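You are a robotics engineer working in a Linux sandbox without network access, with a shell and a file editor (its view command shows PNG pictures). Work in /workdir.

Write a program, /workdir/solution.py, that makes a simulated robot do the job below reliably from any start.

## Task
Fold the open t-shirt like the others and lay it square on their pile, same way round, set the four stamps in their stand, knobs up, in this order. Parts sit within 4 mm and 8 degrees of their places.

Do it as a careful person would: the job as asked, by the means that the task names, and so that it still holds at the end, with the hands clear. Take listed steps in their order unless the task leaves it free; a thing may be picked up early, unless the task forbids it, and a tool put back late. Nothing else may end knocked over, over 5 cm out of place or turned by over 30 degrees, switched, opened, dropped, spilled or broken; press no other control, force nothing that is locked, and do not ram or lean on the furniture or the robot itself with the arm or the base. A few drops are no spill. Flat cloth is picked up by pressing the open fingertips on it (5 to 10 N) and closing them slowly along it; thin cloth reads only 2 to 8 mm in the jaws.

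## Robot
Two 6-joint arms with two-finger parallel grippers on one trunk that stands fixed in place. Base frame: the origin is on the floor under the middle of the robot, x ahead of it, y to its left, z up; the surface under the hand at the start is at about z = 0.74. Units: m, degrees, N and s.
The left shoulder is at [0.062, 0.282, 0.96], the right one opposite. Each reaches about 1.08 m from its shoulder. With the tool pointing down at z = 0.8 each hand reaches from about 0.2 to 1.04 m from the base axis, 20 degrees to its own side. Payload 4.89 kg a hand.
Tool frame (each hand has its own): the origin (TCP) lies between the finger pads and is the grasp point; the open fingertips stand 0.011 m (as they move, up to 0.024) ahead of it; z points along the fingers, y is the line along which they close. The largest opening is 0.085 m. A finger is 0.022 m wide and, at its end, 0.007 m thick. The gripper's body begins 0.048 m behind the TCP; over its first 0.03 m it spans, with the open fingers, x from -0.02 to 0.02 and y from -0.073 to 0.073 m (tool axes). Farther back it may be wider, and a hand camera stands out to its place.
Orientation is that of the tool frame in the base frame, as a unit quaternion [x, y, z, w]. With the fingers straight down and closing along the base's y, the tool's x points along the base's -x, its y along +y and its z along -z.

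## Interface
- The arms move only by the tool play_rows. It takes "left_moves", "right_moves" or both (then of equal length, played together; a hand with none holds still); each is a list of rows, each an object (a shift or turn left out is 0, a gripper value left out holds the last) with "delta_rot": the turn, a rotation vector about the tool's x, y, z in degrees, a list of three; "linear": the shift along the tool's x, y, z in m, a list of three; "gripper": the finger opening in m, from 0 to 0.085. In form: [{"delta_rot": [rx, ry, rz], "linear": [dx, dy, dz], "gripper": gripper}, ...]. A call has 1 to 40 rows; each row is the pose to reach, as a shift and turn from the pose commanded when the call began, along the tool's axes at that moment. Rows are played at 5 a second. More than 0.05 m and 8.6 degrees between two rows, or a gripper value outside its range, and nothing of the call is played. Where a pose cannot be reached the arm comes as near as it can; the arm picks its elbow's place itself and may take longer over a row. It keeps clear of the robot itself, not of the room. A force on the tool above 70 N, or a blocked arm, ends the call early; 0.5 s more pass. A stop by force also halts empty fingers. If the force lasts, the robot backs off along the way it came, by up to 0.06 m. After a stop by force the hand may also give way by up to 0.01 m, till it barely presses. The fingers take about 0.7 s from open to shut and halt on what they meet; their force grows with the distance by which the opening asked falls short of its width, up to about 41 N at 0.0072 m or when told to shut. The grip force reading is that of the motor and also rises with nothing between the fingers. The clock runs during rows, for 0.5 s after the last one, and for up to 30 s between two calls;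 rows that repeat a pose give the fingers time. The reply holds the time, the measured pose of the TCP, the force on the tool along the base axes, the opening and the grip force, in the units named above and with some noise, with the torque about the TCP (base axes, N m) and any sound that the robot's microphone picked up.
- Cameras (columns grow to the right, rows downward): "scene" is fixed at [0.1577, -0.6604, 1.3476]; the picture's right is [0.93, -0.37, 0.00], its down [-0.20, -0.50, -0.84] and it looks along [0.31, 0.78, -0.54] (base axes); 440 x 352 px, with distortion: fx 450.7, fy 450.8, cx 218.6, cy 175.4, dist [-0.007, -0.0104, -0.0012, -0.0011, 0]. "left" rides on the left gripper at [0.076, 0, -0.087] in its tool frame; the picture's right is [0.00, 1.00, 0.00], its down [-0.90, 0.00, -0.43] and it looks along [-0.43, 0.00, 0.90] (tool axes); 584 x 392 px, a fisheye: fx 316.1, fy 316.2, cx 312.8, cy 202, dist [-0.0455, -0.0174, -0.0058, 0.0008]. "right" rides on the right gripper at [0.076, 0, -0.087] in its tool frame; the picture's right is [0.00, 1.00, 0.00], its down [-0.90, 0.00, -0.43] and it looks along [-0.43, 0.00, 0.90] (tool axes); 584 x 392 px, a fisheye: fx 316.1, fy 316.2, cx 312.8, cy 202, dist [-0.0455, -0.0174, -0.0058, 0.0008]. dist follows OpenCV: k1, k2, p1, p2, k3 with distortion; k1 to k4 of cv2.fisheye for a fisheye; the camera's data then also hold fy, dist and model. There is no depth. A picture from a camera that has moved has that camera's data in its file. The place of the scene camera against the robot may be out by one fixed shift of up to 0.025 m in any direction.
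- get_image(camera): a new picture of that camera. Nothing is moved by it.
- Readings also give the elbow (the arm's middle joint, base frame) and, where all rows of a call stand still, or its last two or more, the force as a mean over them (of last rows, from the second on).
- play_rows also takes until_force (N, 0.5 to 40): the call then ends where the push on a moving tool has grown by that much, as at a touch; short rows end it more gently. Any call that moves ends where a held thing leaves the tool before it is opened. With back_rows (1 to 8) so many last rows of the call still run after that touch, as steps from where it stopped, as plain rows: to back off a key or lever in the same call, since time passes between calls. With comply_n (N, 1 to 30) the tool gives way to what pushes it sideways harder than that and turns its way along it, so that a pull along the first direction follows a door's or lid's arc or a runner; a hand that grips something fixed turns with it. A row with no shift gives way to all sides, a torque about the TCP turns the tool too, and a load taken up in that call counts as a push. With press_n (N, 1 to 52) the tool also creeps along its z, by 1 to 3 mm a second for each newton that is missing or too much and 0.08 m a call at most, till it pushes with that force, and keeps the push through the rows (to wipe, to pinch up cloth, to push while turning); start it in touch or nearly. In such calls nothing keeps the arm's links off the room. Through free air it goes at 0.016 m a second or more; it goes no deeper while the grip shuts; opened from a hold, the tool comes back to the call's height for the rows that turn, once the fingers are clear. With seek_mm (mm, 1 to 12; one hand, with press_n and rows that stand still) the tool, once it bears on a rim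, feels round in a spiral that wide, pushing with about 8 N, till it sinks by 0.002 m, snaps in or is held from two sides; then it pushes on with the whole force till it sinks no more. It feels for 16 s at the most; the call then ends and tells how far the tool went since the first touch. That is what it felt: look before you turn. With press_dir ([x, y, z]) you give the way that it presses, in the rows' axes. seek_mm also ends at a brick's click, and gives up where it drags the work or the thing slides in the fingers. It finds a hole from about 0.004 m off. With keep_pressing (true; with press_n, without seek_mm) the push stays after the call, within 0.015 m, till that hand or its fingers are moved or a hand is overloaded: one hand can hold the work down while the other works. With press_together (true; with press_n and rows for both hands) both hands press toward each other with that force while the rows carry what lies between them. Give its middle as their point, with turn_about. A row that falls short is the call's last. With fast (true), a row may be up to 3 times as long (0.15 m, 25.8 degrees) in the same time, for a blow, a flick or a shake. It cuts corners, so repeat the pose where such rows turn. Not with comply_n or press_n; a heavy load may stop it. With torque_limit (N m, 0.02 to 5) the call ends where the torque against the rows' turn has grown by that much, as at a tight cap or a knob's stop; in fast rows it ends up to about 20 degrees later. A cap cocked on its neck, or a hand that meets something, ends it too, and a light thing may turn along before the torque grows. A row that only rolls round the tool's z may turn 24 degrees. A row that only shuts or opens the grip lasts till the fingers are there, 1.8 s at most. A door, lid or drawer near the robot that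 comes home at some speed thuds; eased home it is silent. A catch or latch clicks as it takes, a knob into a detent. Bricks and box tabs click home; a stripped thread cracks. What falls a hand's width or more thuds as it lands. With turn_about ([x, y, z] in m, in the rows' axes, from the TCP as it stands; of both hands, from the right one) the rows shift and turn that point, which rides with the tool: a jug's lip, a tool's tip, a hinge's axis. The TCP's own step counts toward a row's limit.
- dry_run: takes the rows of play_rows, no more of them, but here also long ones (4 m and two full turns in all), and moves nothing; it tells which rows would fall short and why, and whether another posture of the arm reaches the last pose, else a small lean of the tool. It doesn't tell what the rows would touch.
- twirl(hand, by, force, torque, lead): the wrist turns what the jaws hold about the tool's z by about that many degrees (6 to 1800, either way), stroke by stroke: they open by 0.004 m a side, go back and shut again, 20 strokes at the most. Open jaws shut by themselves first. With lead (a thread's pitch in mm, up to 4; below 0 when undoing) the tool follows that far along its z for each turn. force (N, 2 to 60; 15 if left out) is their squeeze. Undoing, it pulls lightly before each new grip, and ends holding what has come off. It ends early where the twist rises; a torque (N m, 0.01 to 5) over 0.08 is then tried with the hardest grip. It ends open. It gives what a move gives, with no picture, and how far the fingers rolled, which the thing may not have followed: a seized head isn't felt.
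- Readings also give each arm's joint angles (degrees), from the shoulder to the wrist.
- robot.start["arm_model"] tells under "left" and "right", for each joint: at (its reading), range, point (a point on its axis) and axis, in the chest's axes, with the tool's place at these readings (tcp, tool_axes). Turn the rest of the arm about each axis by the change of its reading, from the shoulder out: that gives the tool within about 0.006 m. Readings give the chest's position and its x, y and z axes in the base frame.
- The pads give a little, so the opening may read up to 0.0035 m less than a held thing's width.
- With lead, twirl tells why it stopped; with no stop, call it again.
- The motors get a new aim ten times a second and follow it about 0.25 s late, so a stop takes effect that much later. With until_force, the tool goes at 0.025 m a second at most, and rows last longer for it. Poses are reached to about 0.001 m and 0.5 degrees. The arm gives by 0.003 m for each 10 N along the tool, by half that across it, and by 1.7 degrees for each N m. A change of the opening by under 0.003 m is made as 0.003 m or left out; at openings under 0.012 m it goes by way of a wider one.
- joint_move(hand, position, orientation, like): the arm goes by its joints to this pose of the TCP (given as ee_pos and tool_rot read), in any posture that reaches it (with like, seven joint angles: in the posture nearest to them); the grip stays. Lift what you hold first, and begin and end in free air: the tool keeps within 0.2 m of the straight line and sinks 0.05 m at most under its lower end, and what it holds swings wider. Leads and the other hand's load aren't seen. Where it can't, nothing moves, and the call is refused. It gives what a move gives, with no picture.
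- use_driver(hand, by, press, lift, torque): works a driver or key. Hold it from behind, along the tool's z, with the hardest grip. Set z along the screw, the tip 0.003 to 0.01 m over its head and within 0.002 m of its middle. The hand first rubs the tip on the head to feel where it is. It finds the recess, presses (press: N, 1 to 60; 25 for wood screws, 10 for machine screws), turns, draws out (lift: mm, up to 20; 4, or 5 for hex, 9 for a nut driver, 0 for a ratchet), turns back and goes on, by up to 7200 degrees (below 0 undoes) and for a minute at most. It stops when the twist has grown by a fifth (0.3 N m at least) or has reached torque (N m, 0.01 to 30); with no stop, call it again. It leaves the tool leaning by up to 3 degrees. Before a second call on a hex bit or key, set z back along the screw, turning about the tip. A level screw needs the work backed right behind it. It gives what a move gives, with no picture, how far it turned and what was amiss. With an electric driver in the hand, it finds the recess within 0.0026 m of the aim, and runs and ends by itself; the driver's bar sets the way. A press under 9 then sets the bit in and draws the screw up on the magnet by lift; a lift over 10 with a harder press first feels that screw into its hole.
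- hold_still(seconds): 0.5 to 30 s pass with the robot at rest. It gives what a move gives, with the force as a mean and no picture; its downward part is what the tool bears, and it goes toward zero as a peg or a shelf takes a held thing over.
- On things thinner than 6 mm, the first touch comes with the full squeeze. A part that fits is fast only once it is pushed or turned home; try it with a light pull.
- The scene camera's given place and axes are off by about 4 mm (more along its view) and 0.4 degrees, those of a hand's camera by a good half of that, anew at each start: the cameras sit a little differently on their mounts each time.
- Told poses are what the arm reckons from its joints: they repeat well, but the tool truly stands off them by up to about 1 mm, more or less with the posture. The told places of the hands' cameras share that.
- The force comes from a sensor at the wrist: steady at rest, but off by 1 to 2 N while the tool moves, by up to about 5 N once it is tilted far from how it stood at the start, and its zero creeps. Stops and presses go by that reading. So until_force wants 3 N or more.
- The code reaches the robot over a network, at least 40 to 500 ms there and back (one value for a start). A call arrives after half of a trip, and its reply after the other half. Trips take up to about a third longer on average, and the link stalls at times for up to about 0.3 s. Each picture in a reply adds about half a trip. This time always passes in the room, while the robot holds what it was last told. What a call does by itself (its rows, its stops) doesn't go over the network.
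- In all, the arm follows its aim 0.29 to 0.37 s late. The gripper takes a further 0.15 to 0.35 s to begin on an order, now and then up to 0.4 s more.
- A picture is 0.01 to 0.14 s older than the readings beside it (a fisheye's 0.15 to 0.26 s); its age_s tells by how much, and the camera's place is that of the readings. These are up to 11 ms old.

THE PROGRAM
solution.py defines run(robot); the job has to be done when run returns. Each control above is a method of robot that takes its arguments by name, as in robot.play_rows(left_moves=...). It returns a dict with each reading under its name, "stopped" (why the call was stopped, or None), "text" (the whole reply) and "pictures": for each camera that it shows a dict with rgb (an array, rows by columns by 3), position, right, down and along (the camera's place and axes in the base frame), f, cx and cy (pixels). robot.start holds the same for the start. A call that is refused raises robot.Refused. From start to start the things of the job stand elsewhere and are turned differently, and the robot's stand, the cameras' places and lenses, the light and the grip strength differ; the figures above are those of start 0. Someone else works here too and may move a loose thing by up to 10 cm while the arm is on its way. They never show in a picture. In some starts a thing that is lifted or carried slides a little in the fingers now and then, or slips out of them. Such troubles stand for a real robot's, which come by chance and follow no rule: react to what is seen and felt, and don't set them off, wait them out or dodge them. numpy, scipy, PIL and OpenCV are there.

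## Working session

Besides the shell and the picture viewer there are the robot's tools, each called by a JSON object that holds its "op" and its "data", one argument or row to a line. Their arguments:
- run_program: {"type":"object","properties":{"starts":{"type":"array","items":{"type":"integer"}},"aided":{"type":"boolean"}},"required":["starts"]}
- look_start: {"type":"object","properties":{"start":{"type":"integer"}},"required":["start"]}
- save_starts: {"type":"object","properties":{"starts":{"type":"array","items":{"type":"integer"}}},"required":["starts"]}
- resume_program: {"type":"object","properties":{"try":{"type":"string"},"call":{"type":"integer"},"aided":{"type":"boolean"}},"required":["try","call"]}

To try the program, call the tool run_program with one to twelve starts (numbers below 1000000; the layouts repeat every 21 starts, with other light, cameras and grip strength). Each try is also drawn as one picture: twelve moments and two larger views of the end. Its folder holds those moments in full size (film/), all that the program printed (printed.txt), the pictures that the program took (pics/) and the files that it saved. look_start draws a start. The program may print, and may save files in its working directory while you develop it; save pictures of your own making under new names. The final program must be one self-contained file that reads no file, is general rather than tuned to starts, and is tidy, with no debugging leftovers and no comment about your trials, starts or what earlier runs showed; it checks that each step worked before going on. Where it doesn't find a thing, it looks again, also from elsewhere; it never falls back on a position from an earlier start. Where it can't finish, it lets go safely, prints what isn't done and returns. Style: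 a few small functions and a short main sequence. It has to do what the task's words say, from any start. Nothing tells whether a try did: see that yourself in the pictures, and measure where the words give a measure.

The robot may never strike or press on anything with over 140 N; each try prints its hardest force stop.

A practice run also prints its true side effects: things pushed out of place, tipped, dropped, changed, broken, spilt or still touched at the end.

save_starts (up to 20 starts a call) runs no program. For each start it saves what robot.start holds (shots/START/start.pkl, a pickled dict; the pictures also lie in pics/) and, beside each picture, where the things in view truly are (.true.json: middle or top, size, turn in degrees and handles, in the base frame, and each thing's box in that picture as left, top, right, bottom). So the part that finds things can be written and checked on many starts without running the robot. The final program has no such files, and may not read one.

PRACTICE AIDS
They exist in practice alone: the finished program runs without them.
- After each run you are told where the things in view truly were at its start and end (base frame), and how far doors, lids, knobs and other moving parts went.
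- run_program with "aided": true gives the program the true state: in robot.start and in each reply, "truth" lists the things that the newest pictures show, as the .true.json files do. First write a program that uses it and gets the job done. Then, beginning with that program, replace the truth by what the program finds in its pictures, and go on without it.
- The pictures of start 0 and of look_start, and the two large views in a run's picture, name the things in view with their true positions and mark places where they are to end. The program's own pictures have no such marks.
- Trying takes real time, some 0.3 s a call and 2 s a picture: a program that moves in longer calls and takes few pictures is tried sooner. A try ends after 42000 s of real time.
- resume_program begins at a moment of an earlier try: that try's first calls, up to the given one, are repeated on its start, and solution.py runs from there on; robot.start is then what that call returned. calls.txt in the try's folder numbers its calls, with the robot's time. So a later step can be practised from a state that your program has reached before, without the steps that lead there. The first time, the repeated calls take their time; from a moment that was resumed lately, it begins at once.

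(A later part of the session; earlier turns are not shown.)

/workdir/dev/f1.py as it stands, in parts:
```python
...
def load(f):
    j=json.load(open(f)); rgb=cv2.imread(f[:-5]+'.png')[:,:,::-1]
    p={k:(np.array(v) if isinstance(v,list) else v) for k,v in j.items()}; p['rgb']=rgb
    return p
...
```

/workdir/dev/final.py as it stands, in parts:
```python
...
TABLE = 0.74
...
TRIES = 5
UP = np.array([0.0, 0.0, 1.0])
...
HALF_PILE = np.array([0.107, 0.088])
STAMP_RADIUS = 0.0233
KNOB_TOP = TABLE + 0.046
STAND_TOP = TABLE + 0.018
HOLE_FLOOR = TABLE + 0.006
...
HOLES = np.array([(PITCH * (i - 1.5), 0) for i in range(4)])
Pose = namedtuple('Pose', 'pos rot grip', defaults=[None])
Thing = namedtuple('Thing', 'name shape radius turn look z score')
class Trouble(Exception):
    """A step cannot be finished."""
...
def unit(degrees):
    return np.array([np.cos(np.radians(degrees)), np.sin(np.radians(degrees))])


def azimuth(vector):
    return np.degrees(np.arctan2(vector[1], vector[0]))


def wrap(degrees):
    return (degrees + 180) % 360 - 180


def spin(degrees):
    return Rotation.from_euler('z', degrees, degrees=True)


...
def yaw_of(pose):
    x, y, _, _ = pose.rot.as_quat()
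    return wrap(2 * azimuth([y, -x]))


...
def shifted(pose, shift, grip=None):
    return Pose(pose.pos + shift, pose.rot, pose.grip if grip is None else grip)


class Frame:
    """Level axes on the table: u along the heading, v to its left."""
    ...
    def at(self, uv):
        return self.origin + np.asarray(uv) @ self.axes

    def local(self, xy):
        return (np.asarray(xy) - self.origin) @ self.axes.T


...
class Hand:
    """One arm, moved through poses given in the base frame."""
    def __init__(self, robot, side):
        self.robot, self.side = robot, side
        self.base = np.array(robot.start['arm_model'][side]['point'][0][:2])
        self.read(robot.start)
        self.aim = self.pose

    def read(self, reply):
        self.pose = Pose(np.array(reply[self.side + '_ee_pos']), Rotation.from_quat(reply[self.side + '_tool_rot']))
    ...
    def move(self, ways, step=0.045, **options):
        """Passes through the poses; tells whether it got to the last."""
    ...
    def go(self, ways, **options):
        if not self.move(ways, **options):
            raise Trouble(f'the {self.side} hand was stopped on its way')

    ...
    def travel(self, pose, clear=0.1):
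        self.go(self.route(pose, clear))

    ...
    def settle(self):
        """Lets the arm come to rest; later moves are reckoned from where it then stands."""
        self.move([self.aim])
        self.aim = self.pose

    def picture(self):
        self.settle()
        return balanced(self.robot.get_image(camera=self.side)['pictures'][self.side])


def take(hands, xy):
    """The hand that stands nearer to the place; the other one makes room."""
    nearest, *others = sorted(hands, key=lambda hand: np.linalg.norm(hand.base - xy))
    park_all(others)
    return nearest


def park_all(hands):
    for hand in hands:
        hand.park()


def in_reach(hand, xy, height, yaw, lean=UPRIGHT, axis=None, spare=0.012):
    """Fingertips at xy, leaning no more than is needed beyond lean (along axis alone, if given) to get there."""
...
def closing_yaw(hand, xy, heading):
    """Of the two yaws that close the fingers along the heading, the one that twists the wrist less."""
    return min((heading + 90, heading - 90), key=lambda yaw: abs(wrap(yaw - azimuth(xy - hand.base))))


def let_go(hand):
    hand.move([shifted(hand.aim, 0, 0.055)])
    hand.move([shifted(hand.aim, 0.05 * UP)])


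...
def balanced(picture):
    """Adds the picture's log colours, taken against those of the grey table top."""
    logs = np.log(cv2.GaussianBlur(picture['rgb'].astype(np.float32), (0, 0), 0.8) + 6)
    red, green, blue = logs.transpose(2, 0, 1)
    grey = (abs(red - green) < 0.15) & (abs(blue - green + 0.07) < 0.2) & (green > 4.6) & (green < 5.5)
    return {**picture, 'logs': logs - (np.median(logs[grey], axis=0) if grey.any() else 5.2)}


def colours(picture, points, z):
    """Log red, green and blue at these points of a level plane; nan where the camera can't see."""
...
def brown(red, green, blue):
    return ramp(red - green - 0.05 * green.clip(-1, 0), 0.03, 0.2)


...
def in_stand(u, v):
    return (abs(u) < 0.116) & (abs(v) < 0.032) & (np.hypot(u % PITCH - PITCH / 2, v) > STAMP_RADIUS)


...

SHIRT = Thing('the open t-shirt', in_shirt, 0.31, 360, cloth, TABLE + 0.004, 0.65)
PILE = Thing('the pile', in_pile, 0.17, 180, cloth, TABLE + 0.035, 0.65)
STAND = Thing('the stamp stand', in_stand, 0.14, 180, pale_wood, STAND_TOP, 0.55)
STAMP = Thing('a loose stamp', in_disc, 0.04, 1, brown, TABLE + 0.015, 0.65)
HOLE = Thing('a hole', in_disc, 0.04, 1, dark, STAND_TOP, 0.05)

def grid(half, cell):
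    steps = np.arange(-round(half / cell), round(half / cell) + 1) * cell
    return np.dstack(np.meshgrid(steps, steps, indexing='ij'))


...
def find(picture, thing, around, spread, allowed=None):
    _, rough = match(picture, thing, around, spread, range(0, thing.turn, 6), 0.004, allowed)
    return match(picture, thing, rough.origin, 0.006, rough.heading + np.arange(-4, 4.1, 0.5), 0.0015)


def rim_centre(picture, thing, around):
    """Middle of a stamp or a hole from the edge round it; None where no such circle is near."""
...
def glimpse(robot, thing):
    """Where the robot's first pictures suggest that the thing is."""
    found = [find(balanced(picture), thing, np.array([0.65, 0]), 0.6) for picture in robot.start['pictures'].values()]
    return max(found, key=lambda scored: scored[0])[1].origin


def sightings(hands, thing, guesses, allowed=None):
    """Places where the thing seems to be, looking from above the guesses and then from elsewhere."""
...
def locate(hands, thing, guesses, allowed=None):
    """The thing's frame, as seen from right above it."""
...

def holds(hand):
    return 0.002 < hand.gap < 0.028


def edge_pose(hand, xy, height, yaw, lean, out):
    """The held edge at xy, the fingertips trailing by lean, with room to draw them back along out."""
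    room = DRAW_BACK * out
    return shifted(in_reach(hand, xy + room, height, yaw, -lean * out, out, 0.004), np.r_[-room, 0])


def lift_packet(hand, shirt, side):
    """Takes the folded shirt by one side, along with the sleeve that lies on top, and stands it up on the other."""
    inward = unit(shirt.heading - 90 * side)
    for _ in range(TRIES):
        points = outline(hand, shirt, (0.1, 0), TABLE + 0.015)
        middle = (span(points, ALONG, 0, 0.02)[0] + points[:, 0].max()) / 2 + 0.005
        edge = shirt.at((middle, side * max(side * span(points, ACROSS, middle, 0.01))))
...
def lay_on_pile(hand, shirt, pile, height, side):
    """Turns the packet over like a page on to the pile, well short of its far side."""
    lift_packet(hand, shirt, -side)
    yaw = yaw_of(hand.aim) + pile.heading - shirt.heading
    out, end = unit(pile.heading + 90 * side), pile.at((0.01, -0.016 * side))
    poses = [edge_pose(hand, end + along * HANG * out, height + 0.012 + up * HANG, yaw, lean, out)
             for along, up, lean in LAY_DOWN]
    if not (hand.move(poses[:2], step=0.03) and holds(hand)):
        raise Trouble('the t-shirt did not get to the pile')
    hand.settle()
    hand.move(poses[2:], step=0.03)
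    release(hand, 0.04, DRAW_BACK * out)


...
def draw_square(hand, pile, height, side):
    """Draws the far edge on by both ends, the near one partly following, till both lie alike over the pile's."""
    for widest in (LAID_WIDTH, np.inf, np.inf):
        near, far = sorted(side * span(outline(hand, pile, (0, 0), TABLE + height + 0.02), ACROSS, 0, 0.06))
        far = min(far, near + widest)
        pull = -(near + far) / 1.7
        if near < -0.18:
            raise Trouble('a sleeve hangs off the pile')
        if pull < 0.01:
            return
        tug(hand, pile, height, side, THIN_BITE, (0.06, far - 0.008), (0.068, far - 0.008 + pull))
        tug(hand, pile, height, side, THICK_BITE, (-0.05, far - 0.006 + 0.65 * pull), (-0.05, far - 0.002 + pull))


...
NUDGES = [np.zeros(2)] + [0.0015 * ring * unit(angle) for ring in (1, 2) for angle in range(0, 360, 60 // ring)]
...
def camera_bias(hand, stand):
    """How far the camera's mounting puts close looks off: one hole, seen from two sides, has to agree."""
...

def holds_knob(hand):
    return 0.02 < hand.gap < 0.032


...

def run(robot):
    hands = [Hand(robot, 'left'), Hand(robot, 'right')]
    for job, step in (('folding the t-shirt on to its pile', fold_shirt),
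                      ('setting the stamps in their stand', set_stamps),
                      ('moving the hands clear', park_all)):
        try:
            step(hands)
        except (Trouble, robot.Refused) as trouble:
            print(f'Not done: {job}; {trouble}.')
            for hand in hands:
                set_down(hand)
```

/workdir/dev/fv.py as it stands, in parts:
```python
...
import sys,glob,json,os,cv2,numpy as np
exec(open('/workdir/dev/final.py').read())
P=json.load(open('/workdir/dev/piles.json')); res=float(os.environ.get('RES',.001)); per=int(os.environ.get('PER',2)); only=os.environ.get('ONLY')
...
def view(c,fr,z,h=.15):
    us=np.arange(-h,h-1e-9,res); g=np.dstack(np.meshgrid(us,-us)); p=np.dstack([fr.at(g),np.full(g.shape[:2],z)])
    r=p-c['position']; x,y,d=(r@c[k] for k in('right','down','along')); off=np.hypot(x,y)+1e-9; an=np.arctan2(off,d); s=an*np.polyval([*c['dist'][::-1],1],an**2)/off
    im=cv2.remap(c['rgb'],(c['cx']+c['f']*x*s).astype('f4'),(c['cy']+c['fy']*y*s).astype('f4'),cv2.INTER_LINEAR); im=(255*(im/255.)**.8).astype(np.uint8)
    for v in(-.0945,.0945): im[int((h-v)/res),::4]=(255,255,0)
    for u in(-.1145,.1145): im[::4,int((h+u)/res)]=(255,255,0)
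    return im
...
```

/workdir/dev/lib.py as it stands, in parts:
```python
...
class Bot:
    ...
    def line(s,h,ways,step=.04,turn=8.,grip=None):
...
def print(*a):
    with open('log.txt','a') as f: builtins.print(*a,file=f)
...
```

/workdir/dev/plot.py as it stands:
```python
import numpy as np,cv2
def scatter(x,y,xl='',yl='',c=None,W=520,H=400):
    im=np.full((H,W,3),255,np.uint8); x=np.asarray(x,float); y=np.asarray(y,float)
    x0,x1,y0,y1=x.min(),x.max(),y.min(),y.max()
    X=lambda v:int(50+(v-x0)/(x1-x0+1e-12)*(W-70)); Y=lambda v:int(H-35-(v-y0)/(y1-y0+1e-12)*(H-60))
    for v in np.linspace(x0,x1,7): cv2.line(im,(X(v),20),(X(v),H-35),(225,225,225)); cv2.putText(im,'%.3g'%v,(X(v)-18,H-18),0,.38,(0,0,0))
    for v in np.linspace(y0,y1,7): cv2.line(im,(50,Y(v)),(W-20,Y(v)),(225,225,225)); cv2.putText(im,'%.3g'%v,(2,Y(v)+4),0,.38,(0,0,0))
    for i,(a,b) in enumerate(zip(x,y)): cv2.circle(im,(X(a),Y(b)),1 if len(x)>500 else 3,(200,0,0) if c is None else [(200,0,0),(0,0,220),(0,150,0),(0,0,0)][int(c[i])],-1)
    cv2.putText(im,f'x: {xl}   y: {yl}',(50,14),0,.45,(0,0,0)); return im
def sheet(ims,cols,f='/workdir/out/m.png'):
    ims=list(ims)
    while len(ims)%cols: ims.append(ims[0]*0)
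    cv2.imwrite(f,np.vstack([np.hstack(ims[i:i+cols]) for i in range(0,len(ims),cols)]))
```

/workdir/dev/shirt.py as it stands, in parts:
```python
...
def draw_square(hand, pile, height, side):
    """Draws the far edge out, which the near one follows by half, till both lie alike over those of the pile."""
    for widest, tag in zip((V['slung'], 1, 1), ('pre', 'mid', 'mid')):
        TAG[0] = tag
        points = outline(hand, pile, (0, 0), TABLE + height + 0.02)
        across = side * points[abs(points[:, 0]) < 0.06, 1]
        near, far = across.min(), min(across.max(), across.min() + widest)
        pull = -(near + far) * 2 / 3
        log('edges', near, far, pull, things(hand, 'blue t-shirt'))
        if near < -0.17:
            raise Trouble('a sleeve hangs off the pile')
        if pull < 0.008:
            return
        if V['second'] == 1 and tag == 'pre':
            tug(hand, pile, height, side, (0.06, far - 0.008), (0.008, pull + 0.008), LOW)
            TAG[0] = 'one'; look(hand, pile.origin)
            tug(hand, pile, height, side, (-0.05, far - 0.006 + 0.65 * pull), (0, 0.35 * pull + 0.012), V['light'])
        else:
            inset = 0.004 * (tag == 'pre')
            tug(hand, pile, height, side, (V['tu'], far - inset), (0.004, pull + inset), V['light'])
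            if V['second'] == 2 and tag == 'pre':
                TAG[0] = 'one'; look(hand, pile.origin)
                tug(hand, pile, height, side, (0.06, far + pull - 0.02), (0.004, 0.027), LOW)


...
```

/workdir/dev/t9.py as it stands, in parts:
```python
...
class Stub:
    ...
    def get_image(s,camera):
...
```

View /workdir/out/m.png

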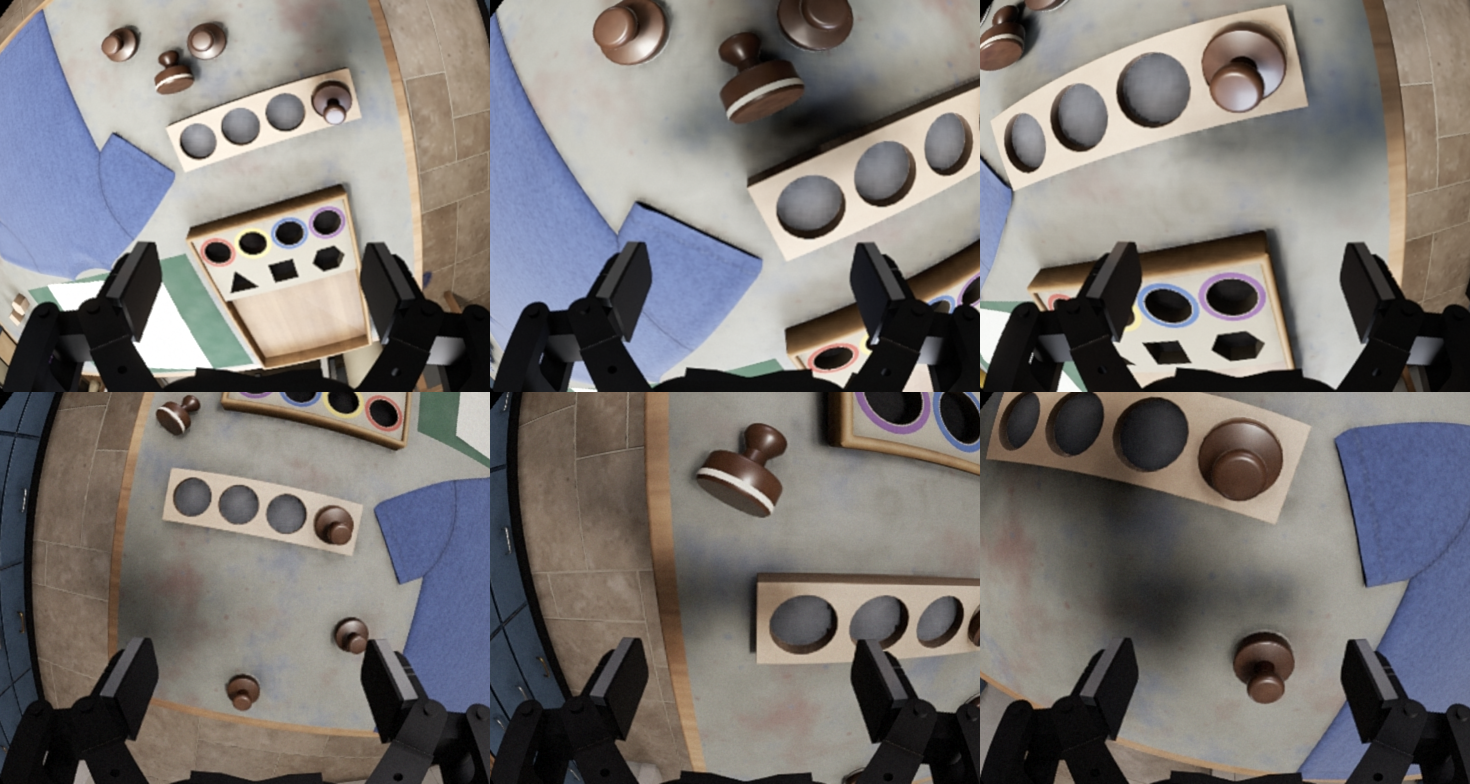

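```bash
cd /workdir; cat > dev/h1w.py <<'EOF'
import pickle,cv2,numpy as np,sys
sys.path.insert(0,'/workdir/dev')
import final as F
from plot import sheet
ims=[]
for s,c,h in ((18,(.77,.069),176),(4,(.58,-.42),158)):
    p,tr=pickle.load(open(f'/workdir/runs/033_start{s}/snap_close2.pkl','rb')); p=F.balanced(p)
    fr=F.Frame(c,h); g=F.grid(.04,.0002)
    L=F.colours(p,fr.at(g),.74+.018)
    im=np.ascontiguousarray((np.exp(np.nan_to_num(L,nan=-5)+5.2)).clip(0,255).astype(np.uint8).transpose(2,1,0)[:,:,::-1])
    b=np.ascontiguousarray(np.repeat(((F.brown(*L)+1)*127).astype(np.uint8).T[:,:,None],3,2))
    for x in (im,b):
        for k in range(0,401,50): cv2.line(x,(k,0),(k,400),(0,255,0) if k==200 else (0,120,0)); cv2.line(x,(0,k),(400,k),(0,255,0) if k==200 else (0,120,0))
    ims+=[im,b]
sheet(ims,4)
print(pickle.load(open('/workdir/shots/0/start.pkl','rb'))['arm_model']['left']['range'])
EOF
python3 dev/h1w.py
```

```text
[[-170.0, 170.0], [-95.0, 112.0], [0.0, 0.0], [2.0, 164.0], [-66.0, 273.0], [-170.0, 170.0], [-175.0, 175.0]]
```

View /workdir/out/m.png

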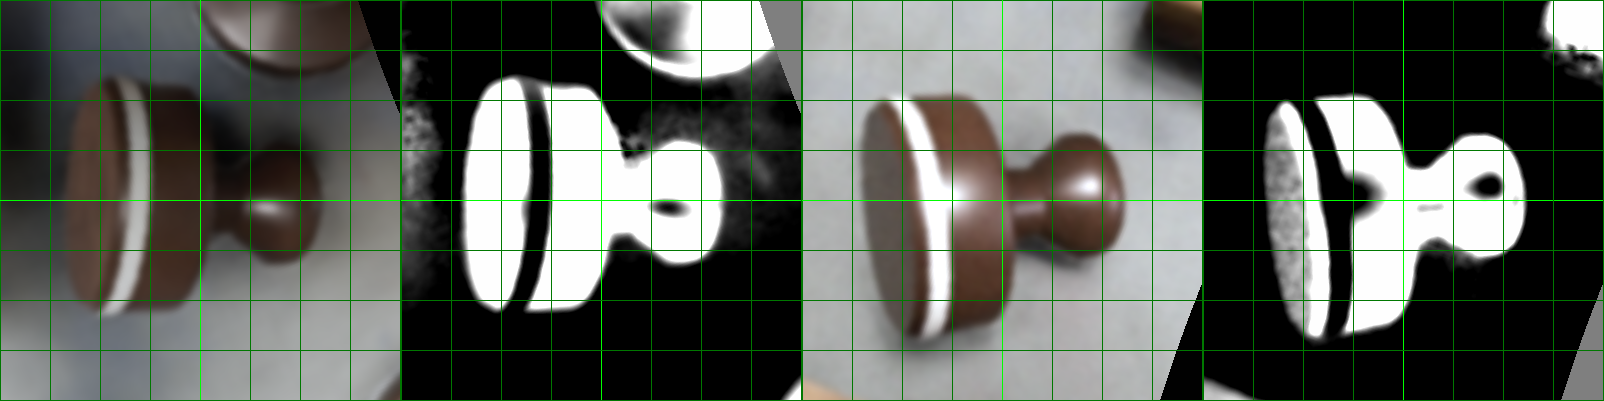

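```bash
cd /workdir; python3 - <<'EOF'
s=open('dev/final.py').read()
def rep(a,b,cnt=1):
    global s
    assert s.count(a)==cnt,(a,s.count(a))
    s=s.replace(a,b)
rep("""STAMP_RADIUS = 0.0233
""","""HALF_STAND = np.array([0.116, 0.032])
STAMP_RADIUS = 0.0233
""")
rep("""        self.aim = self.pose

    def read(""","""        self.aim, self.view = self.pose, None

    def read(""")
rep("""        return balanced(self.robot.get_image(camera=self.side)['pictures'][self.side])
""","""        self.view = balanced(self.robot.get_image(camera=self.side)['pictures'][self.side])
        return self.view
""")
rep("""    return (abs(u) < 0.116) & (abs(v) < 0.032) & (np.hypot""","""    return (abs(u) < HALF_STAND[0]) & (abs(v) < HALF_STAND[1]) & (np.hypot""")
rep("""SHIRT = Thing(""","""def in_mushroom(u, v):
    return ((abs(u + 0.0125) < 0.0125) & (abs(v) < STAMP_RADIUS)) | (np.hypot(u - 0.013, v) < 0.0125)


SHIRT = Thing(""")
rep("""HOLE = Thing(""","""FALLEN = Thing('a stamp on its side', in_mushroom, 0.046, 360, brown, TABLE + 0.018, 0.65)
HOLE = Thing(""")
open('dev/final.py','w').write(s)
EOF
cat > dev/f3.py <<'EOF'
import pickle,cv2,numpy as np,sys,glob
sys.path.insert(0,'/workdir/dev')
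import final as F
from f1 import load
for s in (18,4):
    for t in ('close0','close1','close2','close3','over3'):
        p,tr=pickle.load(open(f'/workdir/runs/033_start{s}/snap_{t}.pkl','rb')); p=F.balanced(p)
        for x in tr:
            if x['name']=='round stamp' and (t=='over3' or np.linalg.norm(np.array(x['centre'][:2])-p['position'][:2])<.02):
                c=np.array(x['centre'][:2]); a,fa=F.find(p,F.STAMP,c,.02); b,fb=F.find(p,F.FALLEN,c,.02)
                print(s,t,'tilt',x['tilt'],'disc %.2f'%a,((fa.origin-c)*1e3).round(),'fallen %.2f'%b,((fb.origin-c)*1e3).round(),fb.heading, F.rim_centre(p,F.STAMP,c))
EOF
python3 dev/f3.py
cat > dev/f4.py <<'EOF'
import sys,glob,json,os,pickle,numpy as np
sys.path.insert(0,'/workdir/dev')
import final as F
from f1 import load
from multiprocessing import Pool
R=pickle.load(open('/workdir/out/fill.pkl','rb'))
def work(x):
    d,n,s,o,h,L=x
    p=F.balanced(load(glob.glob(f'/workdir/runs/{d}/pics/{n:03d}_[lr]*t.json')[0])); st=F.Frame(o,h)
    v=[]
    for hole in st.at(F.HOLES):
        red,green,_=F.colours(p,hole+F.grid(.014,.002),F.STAND_TOP+.01); v.append(np.percentile(red-green+.1*red,75))
    taken=st.at(F.HOLES)[np.array(v)>.1]
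    def al(pl): return np.all([np.linalg.norm(pl-t,axis=-1)>.035 for t in taken],axis=0)&np.all(abs(st.local(pl))<F.HALF_STAND+.03,axis=-1)
    sc,fr=F.find(p,F.STAMP,o,.15,al)
    return d,n,v,sc,st.local(fr.origin)
if __name__=='__main__':
    with Pool(2) as P: O=P.map(work,R[::2]+[x for x in R if x[0]=='032_start156'])
    V=np.array([o[2] for o in O]).ravel(); print('empty max',np.nanmax(V[V<.1]),'filled min',np.nanmin(V[V>.1]),'nan',np.isnan(V).sum())
    for o in sorted(O,key=lambda o:-o[3])[:14]: print(o[0],o[1],np.round(o[2],2),round(o[3],2),o[4].round(3))
EOF
python3 dev/f4.py
```

```text
18 close0 tilt 0 disc 0.88 [0. 0.] fallen 0.66 [-4.  3.] 152.0 [0.70822483 0.01732223]
18 close1 tilt 0 disc 0.76 [-2.  0.] fallen 0.62 [2. 4.] 19.0 [0.75305212 0.1188905 ]
18 close2 tilt 111 disc 0.55 [6. 0.] fallen 0.72 [0. 0.] 179.5 None
18 close3 tilt 26 disc 0.52 [-7.  3.] fallen 0.54 [-4.  5.] 113.0 None
18 over3 tilt 0 disc 0.61 [-1.  3.] fallen 0.54 [0. 8.] 33.0 [0.7536233  0.12089716]
18 over3 tilt 111 disc 0.62 [8. 0.] fallen 0.72 [0. 3.] 176.0 None
18 over3 tilt 0 disc 0.70 [0. 4.] fallen 0.65 [-2.  6.] 89.5 None
18 over3 tilt 26 disc 0.55 [-12.   7.] fallen 0.58 [-14.  12.] 144.0 None
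4 close0 tilt 0 disc 0.92 [2. 0.] fallen 0.72 [-2. -4.] 219.5 [ 0.92779559 -0.2794329 ]
4 close1 tilt 0 disc 0.64 [ 1. -2.] fallen 0.52 [ 1. -7.] 218.5 [ 0.81757583 -0.15626303]
4 close2 tilt 111 disc 0.54 [ 4. -4.] fallen 0.70 [ 0. -2.] 150.5 None
4 close3 tilt 16 disc 0.66 [-3. -2.] fallen 0.67 [-2. -0.] 112.0 [ 0.68558029 -0.21729506]
4 over3 tilt 0 disc 0.56 [-3. -4.] fallen 0.53 [-4. -3.] 120.0 None
4 over3 tilt 16 disc 0.78 [-3.  0.] fallen 0.67 [-3. -3.] 269.5 [ 0.68509941 -0.21560882]
4 over3 tilt 0 disc 0.83 [-3. -3.] fallen 0.75 [ 1. -2.] 20.0 [ 0.92168738 -0.28266762]
4 over3 tilt 111 disc 0.60 [ 4. -7.] fallen 0.67 [ 0. -2.] 137.5 None
empty max 0.097920544 filled min 0.10049112 nan 0
031_start151 329 [ 0.25  0.21 -0.04 -0.03] 0.62 [ 0.072 -0.064]
032_start158 368 [ 0.18  0.22  0.22 -0.08] 0.58 [0.097 0.067]
027_start71 268 [ 0.1   0.16 -0.1  -0.13] 0.57 [-0.084  0.002]
027_start71 322 [ 0.09  0.17  0.16 -0.13] 0.56 [-0.085  0.001]
032_start156 309 [ 0.2   0.05 -0.05 -0.03] 0.56 [-0.041 -0.026]
032_start156 309 [ 0.2   0.05 -0.05 -0.03] 0.56 [-0.041 -0.026]
032_start156 305 [ 0.2   0.04 -0.05 -0.03] 0.55 [-0.043 -0.025]
032_start156 313 [ 0.2   0.04 -0.05 -0.03] 0.55 [-0.043 -0.025]
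027_start67 260 [-0.04 -0.04 -0.04 -0.03] 0.53 [-0.026 -0.066]
027_start67 251 [-0.04 -0.04 -0.04 -0.03] 0.52 [-0.026 -0.066]
031_start151 270 [ 0.25 -0.05 -0.04 -0.04] 0.51 [-0.026 -0.066]
027_start67 289 [ 0.25 -0.04 -0.03 -0.02] 0.51 [-0.024 -0.066]
027_start67 210 [-0.04 -0.03 -0.04 -0.02] 0.51 [-0.024 -0.066]
026_start46 181 [-0.08 -0.06 -0.07 -0.05] 0.5 [-0.027 -0.066]
```

```bash
cd /workdir; cat > dev/f5.py <<'EOF'
import pickle,sys,numpy as np
sys.path.insert(0,'/workdir/dev')
import final as F
rows=pickle.load(open('/workdir/out/fill2.pkl','rb'))
g=F.grid(.03,.001); r=np.hypot(g[...,0],g[...,1]); y=np.array([x[5]>.115 for x in rows])
L=np.array([x[-1] for x in rows]); 
ev=(np.round(g*1000)%2==0).all(axis=2)
for name,m in (('disc18',r<.018),('sq14',(abs(g)<=.0141).all(axis=2)&ev),('sq16',(abs(g)<=.0161).all(axis=2)&ev),('sq18',(abs(g)<=.0181).all(axis=2)&ev),('ring',(r>.012)&(r<.019))):
    for q in (60,75,85):
        for k in (0,.05,.1):
            v=np.percentile((L[:,0]-L[:,1]+k*L[:,0])[:,m],q,axis=1); print(name,q,k,'empty max %.3f filled min %.3f gap %.3f'%(v[~y].max(),v[y].min(),v[y].min()-v[~y].max()))
EOF
python3 dev/f5.py | sort -k11 -n -r | head -14
```

```text
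sq14 85 0 empty max 0.097 filled min 0.176 gap 0.079
sq16 75 0.05 empty max 0.047 filled min 0.125 gap 0.078
sq16 60 0.1 empty max -0.002 filled min 0.074 gap 0.076
sq14 75 0 empty max 0.071 filled min 0.143 gap 0.072
disc18 85 0 empty max 0.104 filled min 0.173 gap 0.070
disc18 75 0.05 empty max 0.044 filled min 0.114 gap 0.070
disc18 75 0 empty max 0.073 filled min 0.143 gap 0.070
disc18 60 0.1 empty max -0.004 filled min 0.065 gap 0.070
sq16 60 0.05 empty max 0.027 filled min 0.093 gap 0.067
sq14 60 0.1 empty max -0.004 filled min 0.063 gap 0.067
sq16 75 0 empty max 0.082 filled min 0.147 gap 0.065
sq14 75 0.05 empty max 0.045 filled min 0.110 gap 0.065
disc18 60 0.05 empty max 0.022 filled min 0.086 gap 0.064
sq14 60 0.05 empty max 0.022 filled min 0.081 gap 0.059
```

```bash
cd /workdir; python3 - <<'EOF'
s=open('dev/final.py').read()
def rep(a,b,cnt=1):
    global s
    assert s.count(a)==cnt,(a,s.count(a))
    s=s.replace(a,b)
i=s.index('def holds_knob(hand):'); j=s.index('def run(robot):')
s=s[:i]+'''def off_stand(stand, places):
    return np.linalg.norm(np.maximum(abs(stand.local(places)) - HALF_STAND, 0), axis=-1)


def covered(picture, hole):
    red, green, _ = colours(picture, hole + grid(0.014, 0.002), STAND_TOP + 0.01)
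    return np.percentile(red - green, 85) > 0.13


def stamp_sightings(hand, stand, taken):
    """Places that look like a stamp, but for the taken ones; first at the stand, which the hand has in view."""
    def within(margin):
        return lambda places: (off_stand(stand, places) < margin) & np.all(
            [np.linalg.norm(places - place, axis=-1) > 0.035 for place in taken], axis=0)

    score, frame = find(hand.view, STAMP, stand.origin, 0.15, within(0.025))
    if score > 0.6 * STAMP.score:
        yield frame.origin
    yield from (frame.origin for frame, _ in sightings([hand], STAMP, [stand.origin], within(0.38)))


def next_stamp(hand, stand, taken, bias):
    """The frame and the stance of a stamp that is not seated yet."""
    for spot in stamp_sightings(hand, stand, taken):
        centre, _ = pinpoint(hand, STAMP, spot, bias)
        if centre is not None and off_stand(stand, centre) > 0.02:
            return Frame(centre, 0), 'upright'
        score, stamp = find(hand.view, FALLEN, spot, 0.02)
        if score > max(FALLEN.score, find(hand.view, STAMP, spot, 0.02)[0] + 0.08):
            return stamp, 'fallen'
        if score > 0.7 * FALLEN.score and off_stand(stand, stamp.origin) < 0.035:
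            return stamp, 'perched'
        taken.append(spot)
    raise Trouble('a stamp was not found')


def grip_knob(hand, pose):
    """Comes down on the pose with open fingers and shuts them; tells if they hold."""
    hand.travel(shifted(pose, 0.03 * UP, 0.06), clear=0.11)
    hand.settle()
    if hand.move([pose], until_force=8) and hand.move([shifted(pose, 0, 0)]) and holds(hand):
        return True
    let_go(hand)
    return False


def put_down(hand, spot, lean=0):
    ahead = azimuth(spot - hand.base)
    hand.travel(in_reach(hand, spot, 0.05, ahead, lean * unit(ahead)), clear=0.13)
    set_down(hand)


def stand_up(hand, stamp, stance, spot):
    """Stands a stamp that has fallen over, or is perched on the stand, on the table at the spot."""
    ahead = azimuth(stamp.origin - hand.base)
    if stance == 'fallen':
        lean, yaw = 38, ahead + np.clip(wrap(stamp.heading - ahead), -155, 155)
        pose = in_reach(hand, stamp.at((0.009, 0)), 0.002, yaw, -lean * unit(stamp.heading))
    else:
        lean, yaw = 0, closing_yaw(hand, stamp.origin, stamp.heading)
        pose = in_reach(hand, stamp.origin, 0.035, yaw)
    if grip_knob(hand, pose):
        put_down(hand, spot, lean)


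def lower_stamp(hand, hold, hole):
    """Lowers the held stamp till it bears; on the rim it lifts and tries close by. Tells if it got to the floor."""
    turn = spin(azimuth(hole - hand.base) - yaw_of(hold))
    down = Pose(turn.apply(hold.pos) + np.r_[hole, HOLE_FLOOR], turn * hold.rot)
    hand.travel(shifted(down, 0.022 * UP), clear=0.11)
    for nudge in NUDGES:
        hand.settle()
        hand.go([shifted(down, np.r_[nudge, 0.016])])
        hand.move([shifted(down, np.r_[nudge, -0.003])], until_force=8)
        if hand.pose.pos[2] - down.pos[2] < 0.004 or not holds(hand):
            return holds(hand)
        hand.go([shifted(hand.aim, 0.005 * UP)])
    return False


def seat_stamp(hand, centre, hole, bias):
    """Brings an upright stamp to the hole, or back if it does not go in; tells if it was felt to sit."""
    tips = in_reach(hand, centre, 0.023, azimuth(centre - hand.base))
    if not grip_knob(hand, shifted(tips, tips.rot.apply([0, 0, 0.012]) * (1, 1, 0))):
        return False
    offset, closing = hand.pose.pos - np.r_[centre, TABLE], unit(yaw_of(hand.pose) + 90)
    hold = Pose(offset - np.r_[closing * (offset[:2] @ closing), 0], hand.pose.rot)
    hole, _ = pinpoint(hand, HOLE, hole, bias)
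    if hole is not None and lower_stamp(hand, hold, hole):
        let_go(hand)
        return True
    put_down(hand, centre)
    return False


def set_stamps(hands):
    stand = locate(hands, STAND, [glimpse(hands[0].robot, STAND)])
    hand = take(hands, stand.origin)
    bias, seated, cleared = camera_bias(hand, stand), np.zeros(len(HOLES), bool), []
    for _ in range(TRIES * len(HOLES)):
        found = locate([hand], STAND, [stand.origin])
        stand = Frame(found.origin, stand.heading + wrap(2 * (found.heading - stand.heading)) / 2)
        holes = stand.at(HOLES)
        seated &= [covered(hand.view, hole) for hole in holes]
        if seated.all():
            return
        stamp, stance = next_stamp(hand, stand, list(holes[seated]), bias)
        try:
            if stance == 'upright':
                cleared.append(stamp.origin)
                seated[seated.argmin()] = seat_stamp(hand, stamp.origin, holes[seated.argmin()], bias)
            else:
                stand_up(hand, stamp, stance, cleared[-1] if cleared else stamp.origin)
        except Trouble:
            set_down(hand)
    raise Trouble('the stand is not full')


# ---------------------------------------------------------------- the job

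'''+s[j:]
rep('''def holds(hand):
    return 0.002 < hand.gap < 0.028


''','')
rep('''def let_go(hand):
    hand.move([shifted(hand.aim, 0, 0.055)])
    hand.move([shifted(hand.aim, 0.05 * UP)])
''','''def holds(hand):
    return 0.002 < hand.gap < 0.028


def let_go(hand):
    hand.move([shifted(hand.aim, 0, 0.055)])
    hand.move([shifted(hand.aim, 0.05 * UP)])


def set_down(hand):
    """Lowers whatever the hand still holds till it bears, and lets go of it."""
    if holds(hand):
        hand.settle()
        hand.move([shifted(hand.aim, (TABLE + 0.03 - hand.aim.pos[2]) * UP)], until_force=4)
        let_go(hand)
''')
rep("pile.at((0.01, -0.016 * side))","pile.at((0.01, -0.012 * side))")
rep("/ 1.7\n","/ 1.58\n")
rep("if pull < 0.01:","if pull < 0.008:")
rep("FALLEN = Thing('a stamp on its side', in_mushroom, 0.046, 360, brown, TABLE + 0.018, 0.65)","FALLEN = Thing('a stamp on its side', in_mushroom, 0.046, 360, brown, TABLE + 0.018, 0.55)")
open('dev/final.py','w').write(s)
EOF
cat > dev/h2.py <<'EOF'


# ---- dev harness: stamps only; some stamps are let fall on the way
_pinpoint, _next = pinpoint, next_stamp
STATE = {'n': 0, 'stand': None, 'rng': None}
def pinpoint(hand, thing, xy, bias, *a):
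    if thing is HOLE and holds(hand):
        STATE['n'] += 1
        if STATE['n'] in (2, 4, 6):
            rng, stand = STATE['rng'], STATE['stand']
            spot = xy + np.array([rng.uniform(-.03, .03), rng.uniform(-.045, .045)]) @ stand.axes
            hand.travel(in_reach(hand, spot, 0.088, azimuth(spot - hand.base)), clear=0.11)
            hand.move([shifted(hand.aim, 0, 0.04)] * 3)
            hand.move([shifted(hand.aim, 0.03 * UP, 0)] * 2)
            print('DROP at', stand.local(spot).round(3))
            raise Trouble('dropped')
    return _pinpoint(hand, thing, xy, bias, *a)

def next_stamp(hand, stand, taken, bias):
    STATE['stand'] = stand
    n = len(taken)
    stamp, stance = _next(hand, stand, taken, bias)
    r = hand.robot.get_image(camera=hand.side)
    ts = [t for t in r.get('truth') or [] if t['name'] == 'round stamp']
    t = min(ts, key=lambda t: np.linalg.norm(np.array(t['centre'][:2]) - stamp.origin)) if ts else None
    print(round(r['t']), 'seated', n, stance, stand.local(stamp.origin).round(3), round(wrap(stamp.heading - azimuth(stamp.origin - hand.base))),
          t and ('true tilt', t['tilt'], t['centre'][2], ((stamp.origin - t['centre'][:2]) * 1e3).round().tolist()), 'skipped', len(taken) - n)
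    return stamp, stance

_grip, _put, _set = grip_knob, put_down, set_down
def grip_knob(hand, pose):
    ok = _grip(hand, pose)
    if not ok or abs(hand.gap - .0255) > .001: print('   grip', ok, round(hand.gap, 4))
    return ok

def run(robot):
    hands = [Hand(robot, 'left'), Hand(robot, 'right')]
    STATE['rng'] = np.random.default_rng(int(robot.start['pictures']['left']['rgb'].sum()))
    try:
        set_stamps(hands)
    except Trouble as e:
        print('NOT DONE', e)
    park_all(hands)
EOF
cat dev/final.py dev/h2.py > solution.py; python3 -c "import ast;ast.parse(open('solution.py').read())"
```

```text
(no output)
```

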